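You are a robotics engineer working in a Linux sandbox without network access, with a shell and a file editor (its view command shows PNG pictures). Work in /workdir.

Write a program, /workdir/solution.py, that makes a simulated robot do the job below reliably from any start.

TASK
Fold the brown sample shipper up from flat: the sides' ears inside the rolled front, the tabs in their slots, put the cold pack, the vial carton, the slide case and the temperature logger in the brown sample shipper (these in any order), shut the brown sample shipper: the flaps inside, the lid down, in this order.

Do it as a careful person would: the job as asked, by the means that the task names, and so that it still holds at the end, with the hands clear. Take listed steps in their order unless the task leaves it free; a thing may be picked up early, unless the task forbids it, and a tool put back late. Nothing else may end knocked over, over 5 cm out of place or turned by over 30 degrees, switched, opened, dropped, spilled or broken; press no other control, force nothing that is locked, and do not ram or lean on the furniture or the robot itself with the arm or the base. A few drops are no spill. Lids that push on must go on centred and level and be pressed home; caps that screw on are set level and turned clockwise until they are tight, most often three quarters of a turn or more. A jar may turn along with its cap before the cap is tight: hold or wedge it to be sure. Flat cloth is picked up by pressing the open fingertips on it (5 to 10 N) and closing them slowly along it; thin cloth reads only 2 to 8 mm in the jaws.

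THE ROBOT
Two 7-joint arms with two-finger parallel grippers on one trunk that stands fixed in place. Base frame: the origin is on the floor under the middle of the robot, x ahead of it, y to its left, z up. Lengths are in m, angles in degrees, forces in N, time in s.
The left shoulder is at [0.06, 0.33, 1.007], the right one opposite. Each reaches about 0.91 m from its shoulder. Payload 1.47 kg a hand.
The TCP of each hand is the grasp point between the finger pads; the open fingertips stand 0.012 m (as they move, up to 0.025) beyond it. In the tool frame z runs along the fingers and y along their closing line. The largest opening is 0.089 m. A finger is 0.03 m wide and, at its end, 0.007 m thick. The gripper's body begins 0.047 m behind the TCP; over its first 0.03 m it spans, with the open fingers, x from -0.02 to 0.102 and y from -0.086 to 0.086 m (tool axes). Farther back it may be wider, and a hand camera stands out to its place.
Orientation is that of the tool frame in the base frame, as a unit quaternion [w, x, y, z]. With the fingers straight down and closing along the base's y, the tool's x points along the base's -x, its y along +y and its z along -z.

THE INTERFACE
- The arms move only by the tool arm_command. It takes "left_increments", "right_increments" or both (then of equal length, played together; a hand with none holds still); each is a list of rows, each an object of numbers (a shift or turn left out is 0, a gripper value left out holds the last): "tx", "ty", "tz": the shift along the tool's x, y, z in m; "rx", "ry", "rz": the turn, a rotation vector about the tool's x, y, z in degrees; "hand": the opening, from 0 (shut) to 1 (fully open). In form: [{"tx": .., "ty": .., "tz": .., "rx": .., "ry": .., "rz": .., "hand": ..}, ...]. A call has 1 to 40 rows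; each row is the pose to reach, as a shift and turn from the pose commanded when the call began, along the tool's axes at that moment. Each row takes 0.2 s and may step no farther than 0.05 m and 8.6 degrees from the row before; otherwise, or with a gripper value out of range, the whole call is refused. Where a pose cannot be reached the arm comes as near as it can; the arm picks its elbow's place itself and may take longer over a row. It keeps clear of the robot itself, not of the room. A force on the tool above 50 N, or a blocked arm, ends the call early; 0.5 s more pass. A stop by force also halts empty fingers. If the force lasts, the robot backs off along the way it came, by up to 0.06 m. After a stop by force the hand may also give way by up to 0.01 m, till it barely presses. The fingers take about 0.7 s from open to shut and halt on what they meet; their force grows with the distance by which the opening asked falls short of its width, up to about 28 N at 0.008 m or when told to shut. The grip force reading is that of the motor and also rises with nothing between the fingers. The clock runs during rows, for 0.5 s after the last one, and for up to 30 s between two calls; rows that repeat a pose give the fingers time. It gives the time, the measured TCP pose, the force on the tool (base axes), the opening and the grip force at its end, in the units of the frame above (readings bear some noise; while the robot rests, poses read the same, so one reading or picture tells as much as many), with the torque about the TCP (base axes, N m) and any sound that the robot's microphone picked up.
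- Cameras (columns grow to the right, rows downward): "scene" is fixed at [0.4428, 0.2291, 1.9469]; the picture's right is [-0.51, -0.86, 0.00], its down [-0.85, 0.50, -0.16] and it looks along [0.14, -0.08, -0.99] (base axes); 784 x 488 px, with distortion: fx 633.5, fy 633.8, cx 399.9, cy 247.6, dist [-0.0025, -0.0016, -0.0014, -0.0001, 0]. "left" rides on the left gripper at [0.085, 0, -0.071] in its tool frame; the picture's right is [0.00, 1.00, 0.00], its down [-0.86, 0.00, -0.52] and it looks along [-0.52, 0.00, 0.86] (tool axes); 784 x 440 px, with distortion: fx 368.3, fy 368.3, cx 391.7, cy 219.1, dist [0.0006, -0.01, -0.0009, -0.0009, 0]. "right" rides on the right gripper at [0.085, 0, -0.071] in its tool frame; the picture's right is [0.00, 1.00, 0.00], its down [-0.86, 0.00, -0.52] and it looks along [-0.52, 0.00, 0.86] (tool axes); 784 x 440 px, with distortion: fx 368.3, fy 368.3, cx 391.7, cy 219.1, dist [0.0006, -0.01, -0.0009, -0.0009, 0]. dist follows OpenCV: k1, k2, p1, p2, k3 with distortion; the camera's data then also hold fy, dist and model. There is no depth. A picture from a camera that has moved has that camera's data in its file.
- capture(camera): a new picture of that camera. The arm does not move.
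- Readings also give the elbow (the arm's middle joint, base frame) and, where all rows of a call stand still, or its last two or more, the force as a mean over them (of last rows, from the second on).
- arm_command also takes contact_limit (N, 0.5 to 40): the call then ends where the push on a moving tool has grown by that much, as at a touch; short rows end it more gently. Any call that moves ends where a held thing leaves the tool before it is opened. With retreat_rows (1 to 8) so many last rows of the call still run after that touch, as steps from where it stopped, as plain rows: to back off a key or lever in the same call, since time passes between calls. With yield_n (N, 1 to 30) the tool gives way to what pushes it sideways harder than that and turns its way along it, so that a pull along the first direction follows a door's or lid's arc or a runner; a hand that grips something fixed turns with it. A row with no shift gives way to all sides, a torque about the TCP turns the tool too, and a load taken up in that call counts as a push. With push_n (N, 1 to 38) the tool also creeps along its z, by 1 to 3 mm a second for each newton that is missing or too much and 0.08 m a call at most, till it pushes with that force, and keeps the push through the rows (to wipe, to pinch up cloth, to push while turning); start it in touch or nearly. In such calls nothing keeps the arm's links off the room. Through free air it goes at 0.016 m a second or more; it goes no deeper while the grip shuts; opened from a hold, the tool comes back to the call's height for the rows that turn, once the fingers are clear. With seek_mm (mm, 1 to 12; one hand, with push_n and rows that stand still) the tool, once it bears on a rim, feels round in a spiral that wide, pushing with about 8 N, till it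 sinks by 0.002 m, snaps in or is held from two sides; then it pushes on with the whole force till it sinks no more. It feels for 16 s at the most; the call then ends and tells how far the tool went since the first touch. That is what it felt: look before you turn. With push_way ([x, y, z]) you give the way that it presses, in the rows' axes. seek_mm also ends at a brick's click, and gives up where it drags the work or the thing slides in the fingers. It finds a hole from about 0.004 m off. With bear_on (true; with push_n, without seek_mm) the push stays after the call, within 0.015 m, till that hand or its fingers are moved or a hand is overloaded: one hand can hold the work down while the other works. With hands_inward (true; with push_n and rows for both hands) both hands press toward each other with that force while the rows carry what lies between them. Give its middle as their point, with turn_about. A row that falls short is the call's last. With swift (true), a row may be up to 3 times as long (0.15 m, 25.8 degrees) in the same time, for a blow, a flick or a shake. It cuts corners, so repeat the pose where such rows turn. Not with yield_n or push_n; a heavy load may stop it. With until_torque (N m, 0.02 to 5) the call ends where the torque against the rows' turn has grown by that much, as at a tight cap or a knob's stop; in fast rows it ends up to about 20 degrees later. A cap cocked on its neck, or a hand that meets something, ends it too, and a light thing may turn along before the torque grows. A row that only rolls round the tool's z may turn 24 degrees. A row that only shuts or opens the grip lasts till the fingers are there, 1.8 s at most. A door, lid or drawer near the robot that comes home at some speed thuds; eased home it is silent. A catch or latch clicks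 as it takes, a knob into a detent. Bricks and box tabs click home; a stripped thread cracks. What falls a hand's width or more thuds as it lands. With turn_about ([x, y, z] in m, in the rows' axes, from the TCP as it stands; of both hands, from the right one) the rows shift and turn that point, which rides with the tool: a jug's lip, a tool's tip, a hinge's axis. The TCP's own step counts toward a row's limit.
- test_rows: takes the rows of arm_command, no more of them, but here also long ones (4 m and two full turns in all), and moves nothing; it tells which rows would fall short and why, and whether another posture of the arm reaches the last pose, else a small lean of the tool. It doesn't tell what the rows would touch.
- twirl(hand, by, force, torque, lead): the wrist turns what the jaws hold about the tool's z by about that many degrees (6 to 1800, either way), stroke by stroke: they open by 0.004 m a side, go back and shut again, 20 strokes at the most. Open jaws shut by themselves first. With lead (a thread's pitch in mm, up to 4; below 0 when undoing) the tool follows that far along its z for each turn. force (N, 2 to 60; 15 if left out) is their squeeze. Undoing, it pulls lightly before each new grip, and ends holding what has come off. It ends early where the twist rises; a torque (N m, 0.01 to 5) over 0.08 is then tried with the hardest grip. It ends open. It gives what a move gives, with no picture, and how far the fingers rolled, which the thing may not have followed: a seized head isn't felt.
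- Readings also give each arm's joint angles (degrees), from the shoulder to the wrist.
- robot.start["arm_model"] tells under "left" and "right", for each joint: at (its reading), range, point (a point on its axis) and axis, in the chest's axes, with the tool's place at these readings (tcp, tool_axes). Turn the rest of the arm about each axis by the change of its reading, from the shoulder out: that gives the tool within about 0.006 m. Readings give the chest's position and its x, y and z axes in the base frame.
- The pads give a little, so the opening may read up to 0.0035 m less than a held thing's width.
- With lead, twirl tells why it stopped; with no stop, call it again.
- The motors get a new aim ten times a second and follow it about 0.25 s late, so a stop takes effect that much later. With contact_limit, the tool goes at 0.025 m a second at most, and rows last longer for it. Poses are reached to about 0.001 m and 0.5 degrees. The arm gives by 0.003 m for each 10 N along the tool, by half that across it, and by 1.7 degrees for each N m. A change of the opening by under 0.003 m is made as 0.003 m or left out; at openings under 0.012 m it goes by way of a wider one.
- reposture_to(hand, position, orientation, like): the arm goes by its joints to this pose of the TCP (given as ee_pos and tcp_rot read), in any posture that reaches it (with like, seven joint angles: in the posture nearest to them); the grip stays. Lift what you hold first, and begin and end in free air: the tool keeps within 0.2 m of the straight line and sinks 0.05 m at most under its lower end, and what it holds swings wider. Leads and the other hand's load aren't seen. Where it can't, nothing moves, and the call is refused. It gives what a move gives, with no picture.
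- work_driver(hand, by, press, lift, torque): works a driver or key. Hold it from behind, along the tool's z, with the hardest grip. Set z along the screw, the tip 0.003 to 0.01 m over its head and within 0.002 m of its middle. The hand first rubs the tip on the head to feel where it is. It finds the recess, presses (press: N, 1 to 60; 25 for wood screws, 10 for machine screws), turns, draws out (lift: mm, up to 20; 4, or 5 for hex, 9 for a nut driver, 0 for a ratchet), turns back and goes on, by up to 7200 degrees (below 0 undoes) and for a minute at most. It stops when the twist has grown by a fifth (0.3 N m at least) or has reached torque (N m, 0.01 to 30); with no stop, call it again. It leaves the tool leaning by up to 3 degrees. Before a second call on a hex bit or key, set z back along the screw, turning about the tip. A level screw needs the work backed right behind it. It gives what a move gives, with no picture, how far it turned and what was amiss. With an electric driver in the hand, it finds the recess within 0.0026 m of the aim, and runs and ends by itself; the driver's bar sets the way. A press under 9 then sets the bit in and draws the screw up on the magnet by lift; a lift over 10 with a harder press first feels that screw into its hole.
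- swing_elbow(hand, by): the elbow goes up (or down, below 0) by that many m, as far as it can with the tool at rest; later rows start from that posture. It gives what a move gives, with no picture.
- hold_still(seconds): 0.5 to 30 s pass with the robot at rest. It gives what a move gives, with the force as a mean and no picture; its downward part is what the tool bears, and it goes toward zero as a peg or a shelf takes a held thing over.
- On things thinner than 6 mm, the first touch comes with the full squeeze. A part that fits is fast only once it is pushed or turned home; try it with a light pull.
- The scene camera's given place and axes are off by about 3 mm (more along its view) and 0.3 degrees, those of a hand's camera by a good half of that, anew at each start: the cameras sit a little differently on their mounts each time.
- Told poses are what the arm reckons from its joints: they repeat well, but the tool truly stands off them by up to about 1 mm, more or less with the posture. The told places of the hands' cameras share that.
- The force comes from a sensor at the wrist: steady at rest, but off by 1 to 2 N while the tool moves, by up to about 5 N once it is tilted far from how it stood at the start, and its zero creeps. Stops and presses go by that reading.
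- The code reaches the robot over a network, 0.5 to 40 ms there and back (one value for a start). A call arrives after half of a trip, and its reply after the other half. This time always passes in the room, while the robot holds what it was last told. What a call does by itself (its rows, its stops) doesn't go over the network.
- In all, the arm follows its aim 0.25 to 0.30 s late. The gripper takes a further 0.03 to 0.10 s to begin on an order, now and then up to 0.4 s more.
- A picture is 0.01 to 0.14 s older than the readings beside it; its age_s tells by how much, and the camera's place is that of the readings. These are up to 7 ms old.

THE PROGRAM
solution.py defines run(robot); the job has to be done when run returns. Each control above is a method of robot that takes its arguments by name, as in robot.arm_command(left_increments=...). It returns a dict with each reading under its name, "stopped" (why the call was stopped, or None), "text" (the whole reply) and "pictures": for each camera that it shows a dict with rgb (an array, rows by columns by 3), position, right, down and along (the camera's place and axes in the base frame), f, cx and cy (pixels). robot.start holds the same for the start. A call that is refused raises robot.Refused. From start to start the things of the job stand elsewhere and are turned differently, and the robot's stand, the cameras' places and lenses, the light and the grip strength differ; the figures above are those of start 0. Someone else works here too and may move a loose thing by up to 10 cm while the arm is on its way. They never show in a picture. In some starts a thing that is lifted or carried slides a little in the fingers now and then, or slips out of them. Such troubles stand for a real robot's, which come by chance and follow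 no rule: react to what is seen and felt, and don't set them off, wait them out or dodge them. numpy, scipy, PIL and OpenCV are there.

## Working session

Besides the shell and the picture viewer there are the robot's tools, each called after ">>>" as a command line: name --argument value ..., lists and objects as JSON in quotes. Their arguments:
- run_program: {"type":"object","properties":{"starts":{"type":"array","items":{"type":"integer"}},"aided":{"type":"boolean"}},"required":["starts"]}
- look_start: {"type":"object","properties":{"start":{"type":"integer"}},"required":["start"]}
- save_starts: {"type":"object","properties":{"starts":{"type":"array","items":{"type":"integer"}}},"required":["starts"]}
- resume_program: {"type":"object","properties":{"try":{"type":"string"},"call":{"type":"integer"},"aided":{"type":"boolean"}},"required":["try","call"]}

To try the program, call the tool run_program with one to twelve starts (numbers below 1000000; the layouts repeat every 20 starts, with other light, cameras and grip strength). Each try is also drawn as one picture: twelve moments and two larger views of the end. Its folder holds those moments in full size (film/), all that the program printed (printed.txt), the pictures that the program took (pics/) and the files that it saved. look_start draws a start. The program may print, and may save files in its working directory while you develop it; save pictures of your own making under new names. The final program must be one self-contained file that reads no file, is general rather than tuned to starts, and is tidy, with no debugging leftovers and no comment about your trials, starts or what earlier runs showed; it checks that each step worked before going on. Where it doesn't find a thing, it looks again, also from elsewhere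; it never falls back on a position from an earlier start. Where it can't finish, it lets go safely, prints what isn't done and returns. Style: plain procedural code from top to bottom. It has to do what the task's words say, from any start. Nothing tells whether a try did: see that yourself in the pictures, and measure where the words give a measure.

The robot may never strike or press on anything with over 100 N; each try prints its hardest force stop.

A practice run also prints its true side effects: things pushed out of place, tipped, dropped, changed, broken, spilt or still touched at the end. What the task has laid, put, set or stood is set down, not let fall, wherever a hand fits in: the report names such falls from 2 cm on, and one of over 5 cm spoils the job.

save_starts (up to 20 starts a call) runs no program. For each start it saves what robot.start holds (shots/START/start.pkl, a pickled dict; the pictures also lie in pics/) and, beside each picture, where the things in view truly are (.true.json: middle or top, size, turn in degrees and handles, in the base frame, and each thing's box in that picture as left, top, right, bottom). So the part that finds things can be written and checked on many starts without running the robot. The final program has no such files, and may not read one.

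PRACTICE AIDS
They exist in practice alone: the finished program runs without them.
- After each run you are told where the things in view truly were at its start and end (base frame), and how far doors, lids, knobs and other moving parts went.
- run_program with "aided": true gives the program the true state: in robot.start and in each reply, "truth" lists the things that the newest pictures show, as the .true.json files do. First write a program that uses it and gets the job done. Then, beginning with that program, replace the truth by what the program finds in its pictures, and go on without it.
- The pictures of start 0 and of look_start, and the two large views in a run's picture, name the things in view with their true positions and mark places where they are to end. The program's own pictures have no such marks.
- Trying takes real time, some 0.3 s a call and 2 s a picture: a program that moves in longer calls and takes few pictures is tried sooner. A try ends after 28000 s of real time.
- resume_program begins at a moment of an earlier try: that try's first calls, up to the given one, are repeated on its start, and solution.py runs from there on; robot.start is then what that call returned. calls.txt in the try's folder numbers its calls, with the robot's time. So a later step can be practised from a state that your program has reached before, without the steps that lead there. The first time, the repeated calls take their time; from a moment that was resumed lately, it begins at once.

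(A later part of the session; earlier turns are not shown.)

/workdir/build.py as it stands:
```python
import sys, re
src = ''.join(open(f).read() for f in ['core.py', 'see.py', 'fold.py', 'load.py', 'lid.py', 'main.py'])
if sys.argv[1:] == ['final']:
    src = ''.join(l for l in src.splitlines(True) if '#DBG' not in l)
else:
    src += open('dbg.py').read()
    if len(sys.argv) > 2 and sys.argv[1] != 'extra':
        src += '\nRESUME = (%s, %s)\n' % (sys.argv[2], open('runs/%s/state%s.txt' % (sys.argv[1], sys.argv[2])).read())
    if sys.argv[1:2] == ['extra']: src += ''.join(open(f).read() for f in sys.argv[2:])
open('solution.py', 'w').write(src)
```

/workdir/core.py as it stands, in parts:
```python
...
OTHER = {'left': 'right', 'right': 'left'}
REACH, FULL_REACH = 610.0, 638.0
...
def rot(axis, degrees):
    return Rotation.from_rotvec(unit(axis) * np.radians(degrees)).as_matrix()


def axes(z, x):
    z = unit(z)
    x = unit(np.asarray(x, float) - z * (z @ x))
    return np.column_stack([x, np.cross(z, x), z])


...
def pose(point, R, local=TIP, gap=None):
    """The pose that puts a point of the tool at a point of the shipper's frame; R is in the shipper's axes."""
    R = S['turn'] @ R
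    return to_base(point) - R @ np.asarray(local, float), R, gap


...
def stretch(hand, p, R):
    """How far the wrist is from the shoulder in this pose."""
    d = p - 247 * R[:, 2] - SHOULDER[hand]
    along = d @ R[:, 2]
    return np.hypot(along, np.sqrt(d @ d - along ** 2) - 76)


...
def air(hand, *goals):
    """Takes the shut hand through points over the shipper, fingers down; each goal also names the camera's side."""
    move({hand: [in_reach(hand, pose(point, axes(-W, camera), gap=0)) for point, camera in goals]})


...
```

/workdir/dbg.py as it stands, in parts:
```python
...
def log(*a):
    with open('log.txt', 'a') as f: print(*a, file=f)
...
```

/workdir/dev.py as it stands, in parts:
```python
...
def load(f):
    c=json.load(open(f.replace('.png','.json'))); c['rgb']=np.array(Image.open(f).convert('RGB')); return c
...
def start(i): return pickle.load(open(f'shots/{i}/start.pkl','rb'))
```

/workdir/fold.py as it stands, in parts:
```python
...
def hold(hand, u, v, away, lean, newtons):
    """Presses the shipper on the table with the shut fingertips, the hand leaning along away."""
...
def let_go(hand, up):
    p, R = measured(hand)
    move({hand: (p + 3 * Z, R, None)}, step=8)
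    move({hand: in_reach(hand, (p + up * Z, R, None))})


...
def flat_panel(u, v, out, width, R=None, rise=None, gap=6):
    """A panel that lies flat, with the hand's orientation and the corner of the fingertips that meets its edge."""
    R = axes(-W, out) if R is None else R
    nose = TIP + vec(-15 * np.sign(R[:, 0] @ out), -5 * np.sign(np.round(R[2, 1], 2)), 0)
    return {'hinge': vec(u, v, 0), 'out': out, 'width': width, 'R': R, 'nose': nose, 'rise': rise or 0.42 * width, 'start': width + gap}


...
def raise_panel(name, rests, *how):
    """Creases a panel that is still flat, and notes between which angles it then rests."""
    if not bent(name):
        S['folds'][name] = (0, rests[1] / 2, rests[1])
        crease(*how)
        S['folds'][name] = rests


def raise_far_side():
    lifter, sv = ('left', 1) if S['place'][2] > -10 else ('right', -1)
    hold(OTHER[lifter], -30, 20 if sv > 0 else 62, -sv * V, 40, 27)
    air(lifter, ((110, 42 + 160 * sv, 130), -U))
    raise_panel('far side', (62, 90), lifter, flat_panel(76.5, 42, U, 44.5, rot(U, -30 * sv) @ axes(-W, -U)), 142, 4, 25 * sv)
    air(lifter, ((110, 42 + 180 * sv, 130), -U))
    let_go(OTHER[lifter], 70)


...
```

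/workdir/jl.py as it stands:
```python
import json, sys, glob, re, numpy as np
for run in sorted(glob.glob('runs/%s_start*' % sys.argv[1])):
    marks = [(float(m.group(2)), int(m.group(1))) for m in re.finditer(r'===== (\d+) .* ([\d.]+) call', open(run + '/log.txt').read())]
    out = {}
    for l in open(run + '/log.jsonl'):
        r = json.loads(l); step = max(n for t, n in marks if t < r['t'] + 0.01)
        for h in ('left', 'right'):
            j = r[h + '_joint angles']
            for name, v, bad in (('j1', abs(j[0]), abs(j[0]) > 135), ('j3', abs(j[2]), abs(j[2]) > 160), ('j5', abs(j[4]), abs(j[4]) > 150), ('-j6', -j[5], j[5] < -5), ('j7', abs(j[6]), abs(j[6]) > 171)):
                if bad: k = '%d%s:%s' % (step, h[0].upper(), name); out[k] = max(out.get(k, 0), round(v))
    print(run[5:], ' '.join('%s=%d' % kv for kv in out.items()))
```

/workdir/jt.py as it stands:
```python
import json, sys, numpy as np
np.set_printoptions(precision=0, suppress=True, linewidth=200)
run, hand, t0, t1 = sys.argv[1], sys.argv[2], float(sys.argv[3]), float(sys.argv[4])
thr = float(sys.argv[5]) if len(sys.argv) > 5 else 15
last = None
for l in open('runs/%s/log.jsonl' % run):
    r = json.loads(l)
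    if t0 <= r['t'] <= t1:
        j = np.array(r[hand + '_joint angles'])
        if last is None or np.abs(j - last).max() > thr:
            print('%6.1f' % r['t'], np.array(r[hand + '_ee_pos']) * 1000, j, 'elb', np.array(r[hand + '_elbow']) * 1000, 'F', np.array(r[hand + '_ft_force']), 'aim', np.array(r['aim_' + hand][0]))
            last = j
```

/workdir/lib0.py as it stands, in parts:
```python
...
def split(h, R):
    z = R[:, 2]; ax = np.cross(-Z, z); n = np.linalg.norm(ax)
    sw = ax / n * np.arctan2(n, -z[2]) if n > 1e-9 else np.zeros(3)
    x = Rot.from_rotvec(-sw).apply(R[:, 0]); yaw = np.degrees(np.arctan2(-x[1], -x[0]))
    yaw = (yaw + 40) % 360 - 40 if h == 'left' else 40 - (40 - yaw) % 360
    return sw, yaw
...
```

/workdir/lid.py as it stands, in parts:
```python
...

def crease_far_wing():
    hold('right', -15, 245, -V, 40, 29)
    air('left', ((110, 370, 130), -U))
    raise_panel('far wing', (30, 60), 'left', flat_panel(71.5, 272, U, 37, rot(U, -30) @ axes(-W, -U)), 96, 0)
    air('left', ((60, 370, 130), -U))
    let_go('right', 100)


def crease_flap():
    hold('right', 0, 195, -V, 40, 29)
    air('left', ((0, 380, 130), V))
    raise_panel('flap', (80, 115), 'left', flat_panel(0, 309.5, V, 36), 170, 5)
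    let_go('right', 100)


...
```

```bash
cd /workdir && sed -i 's/049/052/' cl.py cl4.py; cat cl4.py; grep -h "   item" runs/052_start*/log.txt | sed -e 's/.*err (array(//' | awk -F'[][,]' '{e=sqrt($2*$2+$3*$3); s+=e; n++; if(e>m)m=e} END{print n, s/n, m}'; grep -h "   item" runs/049_start*/log.txt | sed -e 's/.*err (array(//' | awk -F'[][,]' '{e=sqrt($2*$2+$3*$3); s+=e; n++; if(e>m)m=e} END{print n, s/n, m}'; python3 jl.py 052
```

```text
import pickle, numpy as np
from dev import load
np.set_printoptions(precision=1, suppress=True)
G = {}
exec(''.join(open(f).read() for f in ['core.py', 'see.py', 'load.py']), G)
G['seen_item'] = lambda *a: None; S = G['S']; res = {}
for d in pickle.load(open('close.pkl', 'rb')):
    S.update(d['state']); G['set_place'](S['place']); cam = d['file'].split('_')[-1][:-4]
    pic = G['prepared'](load(d['file']), cam); G['take_picture'] = lambda h: pic
    S['mount'] = {cam: np.zeros(6)}
    raw = G['close_look'](cam, d['name'], d['true']) - d['true']
    r = np.array(pic['right'][:2]); r /= np.linalg.norm(r); B = np.array([r, [r[1], -r[0]]])
    res.setdefault((d['file'][9:16], cam, str(d['state']['mount'][cam])), []).append(np.r_[B @ d['err'][:2], B @ raw[:2]])
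for k, v in res.items(): print(*k, 'calibrated', np.median(v, 0)[:2], 'raw', np.median(v, 0)[2:])
66 1.36905 3.00167
69 2.4188 8.14125
052_start22 11L:j7=174 14L:-j6=19 14L:j1=159 14L:j3=168 14L:j7=175
052_start27 11L:j7=175 14L:-j6=8 14L:j1=159 14L:j3=168 14L:j7=176
052_start28 2L:j7=175 4L:j7=175 11L:j7=173 14L:-j6=95 14L:j7=175
052_start29 1L:j7=176 4L:j7=175 11L:j7=176
052_start30 4L:j7=174 10L:j7=172
052_start31 1L:j7=173 11L:j7=175 14L:-j6=95 14L:j7=175
052_start32 1L:j7=175 11L:j7=172 14L:-j6=94 14L:j7=176
052_start34 2L:j7=175 3R:j7=175 9R:j7=175 11L:j7=175 14L:-j6=7
```

```bash
cd /workdir && grep -A40 "===== 14" runs/052_start22/log.txt | cut -c1-140 | tail -24; python3 jt.py 052_start22 left 680 800 8 | cut -c1-120;  python3 jt.py 052_start28 left 720 800 8 | cut -c1-120; python3 -c "
import pickle,glob
f=sorted(glob.glob('shots/*/start.pkl'))[0]; print(f); d=pickle.load(open(f,'rb')); print(d['arm_model']['left'])"
```

```text
710.0 fold 57 L(-1 1 2) R(2 0 0) LW=54 RW=58 | (-0 -4) 0.3 
711.2 fold 68 L(-2 2 2) R(4 -1 0) LW=61 RW=73 | (2 -4) 0.3 
712.4 fold 79 L(-2 2 2) R(4 -1 0) LW=68 RW=88 | (5 -4) 0.3 
713.5 fold 90 L(-6 4 2) R(9 -2 -0) LW=86 RW=93 | (1 -5) -0.7 
714.3 squeeze 6.5 L(-7 4 4) R(10 -3 -0) LW=97 | (-1 -5) -0.7 
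715.1 lower 137 L(-7 4 2) R(8 -2 0) LID=45 LW=101 | (-2 -4) 0.3 
715.8 lower 140 L(-6 5 2) R(8 -3 -0) LID=48 LW=103 | (-3 -2) 1.3 
716.8 lower 144 L(-6 4 1) R(8 -2 0) LID=53 | (-4 -2) 1.3 
717.8 lower 148 L(-5 3 2) R(6 -2 -0) LID=57 | (-4 -2) 1.3 
718.7 lower 153 L(-5 3 2) R(6 -2 0) LID=62 LW=105 | (-5 -1) 2.3 
720.3 off L(1 2 0) R(0 0 -0) LW=87 RW=87 | (-2 0) 1.3 
728.0 lid 158 0 L(1 1 2) R(0 -0 -0) BW=91 LID=66 | (1 -2) 2.3 
728.9 lid 163 0 L(1 0 2) R(0 -0 -0) LID=72 | (1 -2) 2.3 
729.9 lid 168 0 L(0 1 2) R(0 -0 -0) LID=77 | (1 -2) 2.3 
730.9 lid 172 0 L(-0 1 2) R(0 -0 -0) LID=81 | (1 -2) 2.3 
732.0 lid 176 0 L(1 2 2) R(0 -0 -0) LID=85 | (1 -3) 2.3 
733.0 lid 180 0 L(-0 2 3) R(0 -0 -0) LID=89 | (1 -3) 2.3 
733.8 lid 180 3 L(0 2 3) R(0 -0 -0)  | (1 -3) 2.3 
734.5 lid 180 6 L(0 2 4) R(0 -0 -0) LID=91 | (1 -3) 2.3 
   unwound left [40.3, -43.8, -23.0, 122.4, -15.7, 98.6, -144.4] None
   unwound right [40.0, -43.7, -22.6, 122.5, -15.9, 98.5, -144.0] None
   look [ 430.1 -100.3    2. ] err [ 0.1 -0.3  0. ] n 157 [224, 86, 161] stray [0, 0, 0] call 495
   look [ 430.1 -100.3    2.1] err [ 0.1 -0.3  0.1] n 154 [224, 85, 166] stray [0, 0, 0] call 499
761.0 end L(-0 0 0) R(0 -0 -0) LS=90 RS=89? LFe=90 RFe=90? LBe=92? RBe=90? FW=89 WT=93 IW=86 BW=91? LID=92 LW=88 RW=88 FL=101
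 681.8 [431. 264. 882.] [  42.   -7.  -51.  142.   42.   57. -127.] elb [  85.  363. 1302.] F [1. 0. 1.] aim [431. 264. 
 691.4 [ 429.  157. 1000.] [ 45. -22. -36. 138.  35.  57. -99.] elb [  31.  402. 1294.] F [ 1.  1. -0.] aim [ 430.  157.
 694.8 [ 429.   -3. 1065.] [ 53. -13. -21. 125.  41.  51. -81.] elb [  64.  357. 1303.] F [0. 1. 1.] aim [ 429.   -4. 10
 698.1 [ 360. -102.  990.] [106.  -9. -39. 142.  62. -12. -82.] elb [  94.  327. 1303.] F [2. 2. 1.] aim [ 360. -104.  9
 710.0 [ 373. -104.  989.] [117.  -9. -51. 141.  57. -14. -78.] elb [ 101.  322. 1302.] F [-1.  1.  2.] aim [ 374. -105.
 712.4 [ 384. -107.  988.] [125.  -6. -60. 142.  48. -18. -68.] elb [  99.  306. 1301.] F [-2.  2.  2.] aim [ 387. -107.
 714.3 [ 393. -107.  987.] [130.  -4. -67. 143.  38. -19. -60.] elb [  98.  300. 1301.] F [-7.  4.  4.] aim [ 398. -107.
 715.1 [ 394. -111.  982.] [127.  -0. -63. 139.  50. -15. -69.] elb [  85.  285. 1300.] F [-7.  4.  2.] aim [ 398. -112.
 715.8 [ 394. -115.  975.] [136.   6. -72. 136.  61. -10. -77.] elb [  62.  263. 1297.] F [-6.  5.  2.] aim [ 398. -116.
 716.8 [ 394. -121.  968.] [141.  16. -79. 134.  61.  -1. -74.] elb [  24.  233. 1286.] F [-6.  4.  1.] aim [ 398. -121.
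 718.7 [ 395. -131.  949.] [138.  31. -81. 129.  57.  13. -66.] elb [ -24.  185. 1253.] F [-5.  3.  2.] aim [ 398. -131.
 728.0 [ 378. -128.  954.] [135.  19. -84. 125.  50.  33. -70.] elb [  26.  221. 1282.] F [1. 1. 2.] aim [ 378. -129.  9
 730.9 [ 378. -137.  925.] [126.  22. -74. 124.  56.  31. -74.] elb [  28.  200. 1273.] F [-0.  1.  2.] aim [ 378. -137.
 741.1 [ 377. -138. 1004.] [141.  20. -93. 120.  45.  40. -64.] elb [  15.  227. 1283.] F [0. 1. 0.] aim [ 378. -139. 10
 745.0 [ 329.  331. 1130.] [ 159.   40. -168.  123.    8.   96. -175.] elb [ -75.  267. 1265.] F [-0.  1.  0.] aim [ 330
 722.6 [ 334. -102.  993.] [ 87. -11. -18. 146.  56. -12. -73.] elb [  76.  336. 1304.] F [0. 1. 1.] aim [ 336. -102.  9
 733.3 [ 345. -101.  994.] [ 94. -12. -28. 146.  51. -10. -72.] elb [  86.  342. 1303.] F [-1.  0.  2.] aim [ 347. -101.
 738.0 [ 366. -106.  990.] [101.  -6. -35. 146.  43. -19. -62.] elb [  87.  310. 1303.] F [-8.  2.  2.] aim [ 371. -106.
 739.5 [ 370. -110.  985.] [ 95.  -3. -26. 140.  62. -16. -80.] elb [  81.  296. 1302.] F [-7.  3.  2.] aim [ 374. -111.
 742.0 [ 369. -115.  979.] [ 74.   0.  -4. 134.  82. -15. -99.] elb [  79.  279. 1300.] F [-6.  2.  2.] aim [ 374. -115.
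 743.0 [ 372. -121.  973.] [  64.    7.    5.  117.  127.  -20. -148.] elb [  94.  251. 1292.] F [-5.  1.  2.] aim [ 374
 744.9 [ 370. -131.  952.] [  60.   15.   11.  107.  134.  -30. -160.] elb [ 116.  216. 1276.] F [-4.  2.  1.] aim [ 374
 755.2 [ 354. -127.  954.] [   6.   37.   74.   97.  131.  -48. -175.] elb [ 241.  261. 1233.] F [-0.  0.  1.] aim [ 355
 757.1 [ 354. -134.  934.] [   6.   42.   76.   99.  123.  -49. -169.] elb [ 257.  256. 1218.] F [-0.  1.  2.] aim [ 354
 768.1 [ 355. -136. 1004.] [   7.   44.   84.   89.  123.  -61. -173.] elb [ 259.  253. 1215.] F [-0.  0.  1.] aim [ 354
 770.2 [ 348.  -47. 1028.] [  -0.   73.  118.  103.   98.  -95. -175.] elb [ 333.  285. 1117.] F [-0.  0.  1.] aim [ 330
shots/0/start.pkl
{'at': [75.19, -35.45, -29.93, 109.81, -17.11, 101.23, -133.42], 'range': [[-175.0, 175.0], [-116.0, 118.0], [-175.0, 175.0], [-3.0, 181.0], [-175.0, 175.0], [-95.0, 178.0], [-175.0, 175.0]], 'point': [[0.06, 0.33, 0.0], [0.06, 0.33, 0.0], [0.0166, 0.4943, 0.2387], [0.0514, 0.4651, 0.2651], [0.2888, 0.2475, 0.4051], [0.2888, 0.2475, 0.4051], [0.341, 0.1921, 0.3082]], 'axis': [[0.0, 0.0, -1.0], [0.9668, 0.2556, 0.0], [0.1482, -0.5607, -0.8147], [0.734, 0.6145, -0.2893], [-0.6738, 0.7122, -0.1968], [0.7265, 0.6871, -0.001], [-0.0007, 0.0022, 1.0]], 'slides': [False, False, False, False, False, False, False], 'tcp': [0.3412, 0.1918, 0.1584], 'tool_axes': [[-1.0, 0.0002, -0.0007], [0.0002, 1.0, -0.0022], [0.0007, -0.0022, -1.0]]}
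```

```bash
cd /workdir && python3 - <<'E'
from PIL import Image
ims=[Image.open(f).crop((250,0,500,160)).resize((750,480),Image.LANCZOS) for f in ['runs/050_start20/pics/247_scene.png']]
import glob
f=sorted(glob.glob('runs/052_start28/pics/*_scene.png'))[0]; print(f)
S=Image.new('RGB',(750+784,488)); S.paste(ims[0],(0,0)); S.paste(Image.open(f),(750,0)); S.save('v/a.png')
E
cat dev.py | head -20
```

```text
runs/052_start28/pics/000_scene.png
import numpy as np, cv2, json, pickle
from PIL import Image
def load(f):
    c=json.load(open(f.replace('.png','.json'))); c['rgb']=np.array(Image.open(f).convert('RGB')); return c
def project(c,P):
    d=np.asarray(P,float)-np.array(c['position'])
    z=d@np.array(c['along']); x=d@np.array(c['right'])/z; y=d@np.array(c['down'])/z
    k1,k2,p1,p2,k3=c.get('dist',[0]*5); r2=x*x+y*y; r2=np.minimum(r2,4); g=1+k1*r2+k2*r2*r2+k3*r2**3
    u=x*g+2*p1*x*y+p2*(r2+2*x*x); v=y*g+p1*(r2+2*y*y)+2*p2*x*y
    u=np.where(z>0.01,u,1e3)
    return np.stack([c['f']*u+c['cx'],c.get('fy',c['f'])*v+c['cy']],-1)
def ortho(c,o,yaw,z,ur,vr,res):
    # rows: u (box x) downward; columns: v (box y) to the right
    u=np.arange(ur[0],ur[1],res); v=np.arange(vr[0],vr[1],res)
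    U,V=np.meshgrid(u,v,indexing='ij'); a=np.radians(yaw)
    P=np.stack([o[0]+U*np.cos(a)-V*np.sin(a),o[1]+U*np.sin(a)+V*np.cos(a),np.full(U.shape,z)],-1)
    px=project(c,P).astype(np.float32)
    return cv2.remap(c['rgb'],px[...,0],px[...,1],cv2.INTER_CUBIC)
def grid(im,ur,vr,res,stepm=0.02):
    im=im.copy()
```

View /workdir/v/a.png

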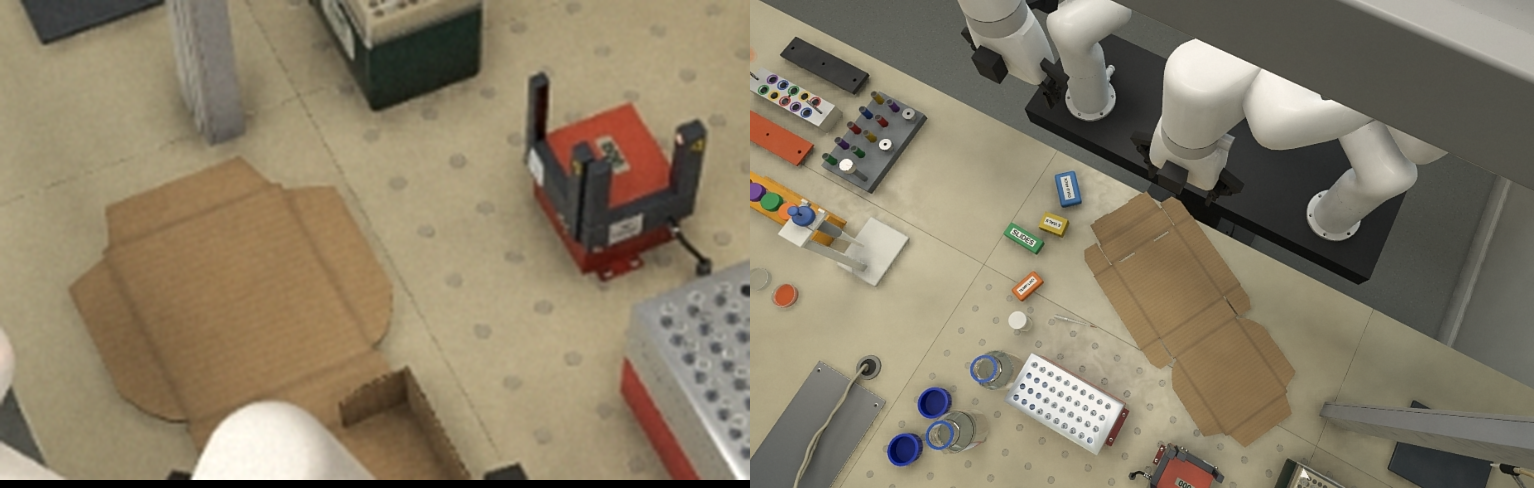

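```bash
cd /workdir && cat > post.py <<'E'
import numpy as np, json, pickle, glob, sys, re
from dev import load
from scipy.spatial.transform import Rotation
np.set_printoptions(precision=0, suppress=True, linewidth=200)
def foot(f, px):
    c = load(f); d = np.array(c['along']) + np.array(c['right']) * (px[0] - c['cx']) / c['f'] + np.array(c['down']) * (px[1] - c['cy']) / c['f']
    p = np.array(c['position']); return (p + d * (0.85 - p[2]) / d[2]) * 1000
M = pickle.load(open('shots/0/start.pkl', 'rb'))['arm_model']
def links(hand, q):
    m = M[hand]; P = np.array(m['point'] + [m['tcp']]) * 1000; A = np.array(m['axis'] + [[0, 0, -1.0]])
    for i in range(7):
        R = Rotation.from_rotvec(A[i] / np.linalg.norm(A[i]) * np.radians(q[i] - m['at'][i])).as_matrix()
        P[i + 1:] = (P[i + 1:] - P[i]) @ R.T + P[i]; A[i + 1:] = A[i + 1:] @ R.T
    return P + (0, 0, 1007), A
# furniture offsets per layout from the thumb nut
OFF = {}
for k in range(20):
    for f in glob.glob('shots/%d/pics/*scene.true.json' % k):
        t = json.load(open(f)); t = t['things'] if isinstance(t, dict) else t
        h = [x for x in t if x['name'] == 'vial holder']
        if h: OFF[k] = np.array(h[0]['centre'][:2]) * 1000 - (585, -445)
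POST = foot('runs/050_start20/pics/247_scene.png', (324, 45))[:2]
if __name__ == '__main__':
    print(POST, foot('runs/052_start28/pics/000_scene.png', (578, 411)), OFF)
    for d in sorted(glob.glob('runs/%s_start*' % sys.argv[1])):
        k = int(d.split('start')[1]) % 20
        if k not in OFF: continue
        post = POST + OFF[k]
        marks = [(float(l.split()[-3]), int(l.split()[1])) for l in open(d + '/log.txt') if l.startswith('=====')]
        best = {}
        for l in open(d + '/log.jsonl'):
            r = json.loads(l); P, A = links('left', r['left_joint angles'])
            w = P[4]; a = A[4] * np.sign(A[4] @ (w - P[3]))
            pts = [w - a * s for s in np.arange(0, 200, 20)] + list(np.linspace(P[3], w - a * 200, 6)) + list(np.linspace(w, P[6], 4)) + list(np.linspace(P[6], P[7] - 70 * A[7], 4))
            dist = min(np.linalg.norm(p[:2] - post) for p in pts)
            step = max(n for t, n in marks if t <= r['t'])
            if dist < best.get(step, (999,))[0]: best[step] = (dist, r['t'])
        print(d[5:], post, ' '.join('%d:%d@%d' % (s, b[0], b[1]) for s, b in best.items() if b[0] < 150))
E
python3 post.py 052; python3 post.py 049 | tail -8
```

```text
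[630. 655.] [492. 449. 850.] {10: array([0., 0.])}
052_start30 [630. 655.] 
[630. 655.] [492. 449. 850.] {10: array([0., 0.])}
```

```bash
cd /workdir && python3 - <<'E'
import json,glob,numpy as np
for k in range(20):
    out={}
    for f in glob.glob('shots/%d/pics/*.true.json'%k):
        t=json.load(open(f)); t=t['things'] if isinstance(t,dict) else t
        for x in t:
            if x['name'] in('vial holder','hand pipette','fresh pipette tip','thermometer','brown sample shipper','used pipette tip'): out.setdefault(x['name'],set()).add(tuple(x['centre'][:2]))
    print(k,out)
E
ls shots; grep -h -o "thermometer middle [^]]*]" -r runs/04*/ 2>/dev/null | head -2
```

```text
0 {'brown sample shipper': {(0.583, 0.273)}}
1 {'brown sample shipper': {(0.572, 0.222)}}
2 {'brown sample shipper': {(0.428, 0.086)}}
3 {'brown sample shipper': {(0.475, 0.199)}}
4 {'brown sample shipper': {(0.608, 0.073)}}
5 {'brown sample shipper': {(0.552, 0.096)}}
6 {'brown sample shipper': {(0.526, 0.113)}}
7 {'brown sample shipper': {(0.453, 0.109)}}
8 {'brown sample shipper': {(0.405, 0.064)}}
9 {'brown sample shipper': {(0.517, 0.077)}}
10 {'brown sample shipper': {(0.552, 0.216)}, 'vial holder': {(0.585, -0.445)}}
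11 {'brown sample shipper': {(0.364, 0.125)}, 'hand pipette': {(0.64, -0.35)}}
12 {'brown sample shipper': {(0.403, 0.091)}}
13 {'brown sample shipper': {(0.384, 0.196)}}
14 {'brown sample shipper': {(0.479, 0.132)}, 'used pipette tip': {(0.617, 0.043)}}
15 {'brown sample shipper': {(0.475, 0.188)}, 'used pipette tip': {(0.617, 0.143)}}
16 {'brown sample shipper': {(0.471, 0.171)}}
17 {'brown sample shipper': {(0.489, 0.071)}}
18 {'brown sample shipper': {(0.373, 0.161)}}
19 {'brown sample shipper': {(0.465, 0.198)}}
0
1
10
107
11
12
129
13
14
15
150
16
17
172
18
19
194
2
20
21
3
4
40
41
5
6
60
63
7
8
85
9
```

```bash
cd /workdir && python3 - <<'E'
s=open('post.py').read()
a=s.index('# furniture'); b=s.index("POST =")
s=s[:a]+'''OFF = {0:(0,0),10:(0,0),2:(-100,-150),7:(-100,-100),8:(-150,-200),9:(-50,-150),11:(-150,-50),12:(-150,-150),14:(-100,-100),15:(-100,0),
 1:(0,-50),3:(-100,-50),4:(50,-200),5:(0,-150),6:(-50,-150),13:(-150,-50),16:(-100,-100),17:(-100,-200),18:(-150,-100),19:(-100,-50)}
'''+s[b:]
s=s.replace("POST = foot('runs/050_start20/pics/247_scene.png', (324, 45))[:2]","POST = np.array([636., 652.])").replace("    print(POST, foot('runs/052_start28/pics/000_scene.png', (578, 411)), OFF)\n","")
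open('post.py','w').write(s)
E
python3 post.py 052; python3 post.py 049; python3 post.py 048
```

```text
052_start22 [536. 502.] 
052_start27 [536. 552.] 
052_start28 [486. 452.] 11:98@615 14:116@706
052_start29 [586. 502.] 
052_start30 [636. 652.] 
052_start31 [486. 602.] 
052_start32 [486. 502.] 11:132@586
052_start34 [536. 552.] 
049_start20 [636. 652.] 
049_start21 [636. 602.] 
049_start23 [536. 602.] 11:138@729
049_start24 [686. 452.] 1:139@64 11:140@631
049_start25 [636. 502.] 
049_start26 [586. 502.] 1:109@66
049_start33 [486. 602.] 
049_start37 [536. 452.] 4:130@323 11:98@577 14:105@671
048_start20 [636. 652.] 
048_start22 [536. 502.] 
048_start24 [686. 452.] 1:138@60
048_start27 [536. 552.] 
048_start28 [486. 452.] 11:101@538 14:121@621
048_start31 [486. 602.] 
048_start33 [486. 602.] 
048_start37 [536. 452.] 4:132@302
```

```bash
cd /workdir && python3 - <<'E'
from post import *
for l in open('runs/052_start28/log.jsonl'):
    r=json.loads(l)
    if 570<r['t']<582 or 598<r['t']<625 or 690<r['t']<712:
        P,A=links('left',r['left_joint angles']); w=P[4]; a=A[4]*np.sign(A[4]@(w-P[3]))
        print(r['t'],np.array(r['left_joint angles']),'elb',P[3],'wrist',w,'dir',a*100,'j6ax',A[5]*100,'p7',P[6], round(min(np.linalg.norm((w-a*s)[:2]-(486,452)) for s in range(0,300,10))))
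E
grep -h "leant" runs/04[3-9]*/log.txt runs/05*/log.txt | cut -c1-100 | sort | uniq -c | head; grep -l leant runs/*/log.txt
```

```text
570.8 [  46.   -2.  -38.  112.   -2.   69. -173.] elb [ 105.  330. 1301.] wrist [ 449.  280. 1252.] dir [ 92. -14. -35.] j6ax [15. 99.  0.] p7 [ 524.  269. 1155.] 176
573.4 [ 109.  -50.  -81.  113.  -38.   73. -142.] elb [ 179.  520. 1203.] wrist [ 474.  330. 1205.] dir [ 73. -67. -14.] j6ax [ 64.  74. -19.] p7 [ 532.  259. 1122.] 98
574.9 [ 109.  -49.  -81.  113.  -38.   73. -142.] elb [ 179.  519. 1204.] wrist [ 474.  329. 1204.] dir [ 73. -67. -15.] j6ax [ 64.  74. -19.] p7 [ 532.  259. 1121.] 99
576.0 [ 109.  -49.  -81.  113.  -38.   73. -142.] elb [ 179.  519. 1204.] wrist [ 474.  329. 1205.] dir [ 73. -67. -14.] j6ax [ 64.  74. -19.] p7 [ 532.  259. 1122.] 99
579.0 [ 109.  -49.  -81.  113.  -38.   73. -142.] elb [ 178.  519. 1204.] wrist [ 474.  330. 1205.] dir [ 73. -67. -14.] j6ax [ 64.  75. -19.] p7 [ 532.  259. 1122.] 99
579.9 [ 108.  -49.  -80.  113.  -38.   73. -142.] elb [ 178.  518. 1205.] wrist [ 474.  330. 1209.] dir [ 74. -66. -14.] j6ax [ 64.  75. -19.] p7 [ 532.  260. 1126.] 99
580.8 [ 108.  -49.  -80.  113.  -38.   74. -142.] elb [ 177.  518. 1206.] wrist [ 473.  329. 1211.] dir [ 74. -66. -13.] j6ax [ 64.  75. -19.] p7 [ 531.  259. 1128.] 100
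581.7 [ 108.  -49.  -80.  112.  -37.   74. -142.] elb [ 176.  518. 1206.] wrist [ 473.  330. 1215.] dir [ 74. -66. -12.] j6ax [ 64.  75. -19.] p7 [ 530.  260. 1132.] 100
598.9 [ 112.  -33.  -96.  119.   -4.   51. -167.] elb [ 169.  464. 1250.] wrist [ 473.  319. 1149.] dir [ 74. -49. -45.] j6ax [ 25.  83. -49.] p7 [ 544.  253. 1074.] 118
600.2 [ 115.  -44. -101.  123.  -19.   45. -160.] elb [ 196.  499. 1210.] wrist [ 474.  326. 1082.] dir [ 64. -59. -49.] j6ax [ 37.  80. -47.] p7 [ 542.  252. 1012.] 101
601.2 [ 116.  -44. -102.  123.  -20.   44. -160.] elb [ 199.  499. 1209.] wrist [ 474.  326. 1077.] dir [ 63. -59. -50.] j6ax [ 37.  80. -47.] p7 [ 543.  253. 1006.] 100
601.9 [ 116.  -45. -102.  123.  -20.   44. -160.] elb [ 199.  500. 1208.] wrist [ 474.  326. 1075.] dir [ 63. -59. -51.] j6ax [ 37.  80. -47.] p7 [ 542.  252. 1004.] 100
602.7 [ 116.  -45. -102.  123.  -20.   44. -160.] elb [ 200.  500. 1207.] wrist [ 474.  326. 1073.] dir [ 63. -59. -51.] j6ax [ 37.  80. -47.] p7 [ 543.  253. 1002.] 99
603.5 [ 116.  -45. -102.  123.  -20.   44. -160.] elb [ 200.  500. 1207.] wrist [ 474.  326. 1073.] dir [ 63. -59. -51.] j6ax [ 37.  80. -47.] p7 [ 543.  252. 1003.] 100
604.9 [ 115.  -45. -101.  124.  -20.   43. -160.] elb [ 196.  502. 1208.] wrist [ 468.  328. 1072.] dir [ 62. -59. -51.] j6ax [ 37.  80. -47.] p7 [ 537.  254. 1002.] 102
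606.0 [ 114.  -44. -101.  125.  -20.   41. -160.] elb [ 193.  503. 1210.] wrist [ 464.  328. 1071.] dir [ 62. -59. -52.] j6ax [ 38.  80. -47.] p7 [ 534.  255. 1002.] 104
607.0 [ 113.  -44. -100.  126.  -20.   40. -159.] elb [ 190.  504. 1211.] wrist [ 460.  329. 1071.] dir [ 61. -59. -52.] j6ax [ 38.  80. -47.] p7 [ 532.  255. 1002.] 106
607.8 [ 113.  -44. -100.  126.  -20.   41. -159.] elb [ 189.  504. 1211.] wrist [ 460.  329. 1072.] dir [ 61. -59. -52.] j6ax [ 38.  80. -46.] p7 [ 531.  255. 1004.] 107
608.8 [ 112.  -44.  -99.  126.  -20.   42. -159.] elb [ 188.  504. 1212.] wrist [ 461.  329. 1077.] dir [ 62. -59. -51.] j6ax [ 38.  80. -46.] p7 [ 532.  256. 1008.] 106
609.7 [ 112.  -44.  -98.  126.  -20.   42. -159.] elb [ 184.  504. 1214.] wrist [ 459.  329. 1082.] dir [ 63. -59. -51.] j6ax [ 38.  80. -46.] p7 [ 530.  255. 1014.] 108
610.7 [ 111.  -43.  -97.  126.  -20.   43. -159.] elb [ 181.  504. 1215.] wrist [ 457.  330. 1087.] dir [ 63. -59. -50.] j6ax [ 39.  80. -46.] p7 [ 528.  256. 1018.] 109
613.5 [ 114.  -44.  -98.  121.  -19.   47. -159.] elb [ 193.  500. 1212.] wrist [ 477.  327. 1099.] dir [ 66. -59. -46.] j6ax [ 39.  79. -47.] p7 [ 545.  252. 1028.] 99
614.4 [ 115.  -45. -101.  122.  -20.   45. -159.] elb [ 198.  502. 1207.] wrist [ 475.  327. 1081.] dir [ 64. -60. -49.] j6ax [ 39.  79. -47.] p7 [ 543.  252. 1011.] 99
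615.4 [ 116.  -46. -101.  122.  -21.   44. -159.] elb [ 200.  502. 1205.] wrist [ 475.  327. 1075.] dir [ 63. -60. -50.] j6ax [ 39.  79. -47.] p7 [ 544.  252. 1005.] 98
616.8 [ 113.  -44. -100.  126.  -20.   42. -159.] elb [ 190.  502. 1212.] wrist [ 462.  327. 1075.] dir [ 62. -59. -52.] j6ax [ 38.  80. -47.] p7 [ 533.  254. 1006.] 106
618.2 [ 109.  -43.  -95.  126.  -19.   44. -159.] elb [ 177.  504. 1218.] wrist [ 454.  328. 1094.] dir [ 64. -59. -49.] j6ax [ 39.  80. -47.] p7 [ 524.  254. 1025.] 112
620.8 [ 102.  -42.  -89.  132.  -18.   44. -158.] elb [ 152.  511. 1225.] wrist [ 427.  331. 1103.] dir [ 63. -61. -48.] j6ax [ 40.  79. -46.] p7 [ 496.  255. 1034.] 129
622.1 [ 103.  -41.  -84.  122.  -14.   55. -157.] elb [ 152.  501. 1232.] wrist [ 451.  329. 1167.] dir [ 73. -59. -34.] j6ax [ 41.  78. -46.] p7 [ 519.  253. 1098.] 117
623.5 [  82.  -30.  -62.  122.  -27.   74. -151.] elb [  90.  458. 1274.] wrist [ 407.  310. 1251.] dir [ 83. -49. -26.] j6ax [51. 86.  0.] p7 [ 473.  271. 1155.] 162
624.7 [  83.  -29.  -63.  121.  -27.   75. -151.] elb [  91.  457. 1274.] wrist [ 408.  308. 1251.] dir [ 83. -49. -26.] j6ax [51. 86.  0.] p7 [ 473.  269. 1155.] 163
692.2 [  40.  -44.  -23.  123.  -16.   98. -144.] elb [ -54.  454. 1252.] wrist [ 259.  356. 1376.] dir [ 92. -36.  15.] j6ax [36. 93.  1.] p7 [ 330.  329. 1279.] 246
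701.8 [  40.  -44.  -23.  123.  -16.   98. -144.] elb [ -54.  454. 1252.] wrist [ 259.  356. 1376.] dir [ 92. -35.  15.] j6ax [36. 93.  1.] p7 [ 330.  329. 1279.] 247
702.9 [  40.  -44.  -23.  123.  -16.   98. -144.] elb [ -54.  454. 1252.] wrist [ 259.  356. 1376.] dir [ 92. -35.  15.] j6ax [36. 93.  1.] p7 [ 330.  330. 1279.] 246
706.3 [  43.  -12.  -52.  146.   38.   56. -125.] elb [  67.  380. 1300.] wrist [ 354.  391. 1099.] dir [ 68.  -2. -74.] j6ax [-56.  64. -53.] p7 [415. 360. 996.] 145
707.7 [  43.  -12.  -52.  146.   37.   56. -125.] elb [  66.  381. 1300.] wrist [ 353.  391. 1099.] dir [ 68.  -2. -74.] j6ax [-56.  64. -53.] p7 [415. 360. 997.] 146
709.0 [  46.  -13.  -47.  148.   42.   50. -121.] elb [  65.  379. 1300.] wrist [ 349.  344. 1096.] dir [ 66. -13. -74.] j6ax [-50.  67. -55.] p7 [413. 310. 997.] 175
710.4 [  46.  -13.  -48.  148.   42.   53. -123.] elb [  67.  379. 1300.] wrist [ 351.  356. 1096.] dir [ 66. -10. -74.] j6ax [-54.  63. -56.] p7 [413. 321. 995.] 165
711.4 [  46.  -13.  -48.  147.   42.   53. -123.] elb [  67.  379. 1300.] wrist [ 351.  357. 1096.] dir [ 66. -10. -74.] j6ax [-53.  63. -56.] p7 [414. 321. 996.] 165
      1    EXTRA 573.4 {'the left forearm leant on something, up to 31 N': '', 'stopped in row 4 (left hand)
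      1    EXTRA 574.9 {'the left forearm leant on something, up to 10 N': ''}
      1    EXTRA 576.0 {'the left forearm leant on something, up to 8 N': ''}
      1    EXTRA 579.0 {'the left forearm leant on something, up to 8 N': ''}
      1    EXTRA 579.9 {'the left forearm leant on something, up to 22 N': '', 'stopped in row 2 (left hand)
      1    EXTRA 580.8 {'the left forearm leant on something, up to 13 N': '', 'stopped in row 1 (left hand)
      1    EXTRA 581.7 {'the left forearm leant on something, up to 15 N': '', 'stopped in row 2 (left hand)
      1    EXTRA 70.2 {'the left forearm leant on something, up to 33 N': '', 'stops so far': 1, 'stopped in
      1    EXTRA 72.2 {'the left forearm leant on something, up to 59 N': '', 'hardest press of base, trunk 
runs/043_start8/log.txt
runs/044_start8/log.txt
runs/052_start28/log.txt
```

```bash
cd /workdir && python3 - <<'E'
s=open('fold.py').read()
s=s.replace('''def raise_far_side():
    lifter, sv = ('left', 1) if S['place'][2] > -10 else ('right', -1)
''','''def far_lifter(v):
    """The hand for a far panel's edge and the way it leans; the left elbow swings wide unless the shipper is turned to it."""
    within = stretch('right', *pose((135, v, 0), rot(U, 30) @ axes(-W, -U))[:2]) < REACH + 10
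    return ('right', -1) if within and S['place'][2] < 3 else ('left', 1)


def raise_far_side():
    lifter, sv = far_lifter(42)
''')
open('fold.py','w').write(s)
s=open('lid.py').read()
a=s.index('def crease_far_wing'); b=s.index('def crease_flap')
s=s[:a]+'''def crease_far_wing():
    lifter, sv = far_lifter(248)
    hold(OTHER[lifter], -15, 260 - 15 * sv, -sv * V, 40, 29)
    air(lifter, ((110, 260 + 110 * sv, 130), -U))
    raise_panel('far wing', (30, 60), lifter, flat_panel(71.5, 260 + 12 * sv, U, 37, rot(U, -30 * sv) @ axes(-W, -U)), 96, 0)
    air(lifter, ((60, 260 + 110 * sv, 130), -U))
    let_go(OTHER[lifter], 100)


'''+s[b:]
open('lid.py','w').write(s)
E
python3 - <<'E'
import os; os.chdir('/workdir')
G={}
exec(''.join(open(f).read() for f in ['core.py','see.py','fold.py']),G)
import numpy as np
L=[(583,273,0),(572,222,-2),(428,86,9),(475,199,-21),(608,73,18),(552,96,-19),(526,113,-7),(453,109,25),(405,64,-29),(517,77,-4),(552,216,2),(364,125,-4),(403,91,12),(384,196,-15),(479,132,-20),(475,188,-14),(471,171,-19),(489,71,-25),(373,161,11),(465,198,0)]
def st(v): return G['stretch']('right',*G['pose']((135,v,0),G['rot'](G['U'],30)@G['axes'](-G['W'],-G['U']))[:2])
for k,p in enumerate(L):
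    G['set_place'](np.array(p,float)); a=(round(st(42)),G['far_lifter'](42)[0])
    n=np.clip(p[0]-540,0,40); G['set_place'](np.array((p[0]-n,max(p[1]-245,-100) if n<30 else -100,0.)))
    print(k,p,a,round(st(248)),G['far_lifter'](248)[0])
E
cd /workdir; python3 build.py
```

```text
0 (583, 273, 0) (762, 'left') 636 left
1 (572, 222, -2) (717, 'left') 633 left
2 (428, 86, 9) (550, 'left') 539 right
3 (475, 199, -21) (575, 'right') 608 right
4 (608, 73, 18) (718, 'left') 657 left
5 (552, 96, -19) (589, 'right') 633 left
6 (526, 113, -7) (607, 'right') 621 left
7 (453, 109, 25) (619, 'left') 559 right
8 (405, 64, -29) (419, 'right') 520 right
9 (517, 77, -4) (589, 'right') 613 right
10 (552, 216, 2) (708, 'left') 671 left
11 (364, 125, -4) (489, 'right') 488 right
12 (403, 91, 12) (539, 'left') 518 right
13 (384, 196, -15) (521, 'right') 535 right
14 (479, 132, -20) (542, 'right') 581 right
15 (475, 188, -14) (587, 'right') 601 right
16 (471, 171, -19) (560, 'right') 588 right
17 (489, 71, -25) (506, 'right') 589 right
18 (373, 161, 11) (558, 'left') 505 right
19 (465, 198, 0) (623, 'left') 599 right
```

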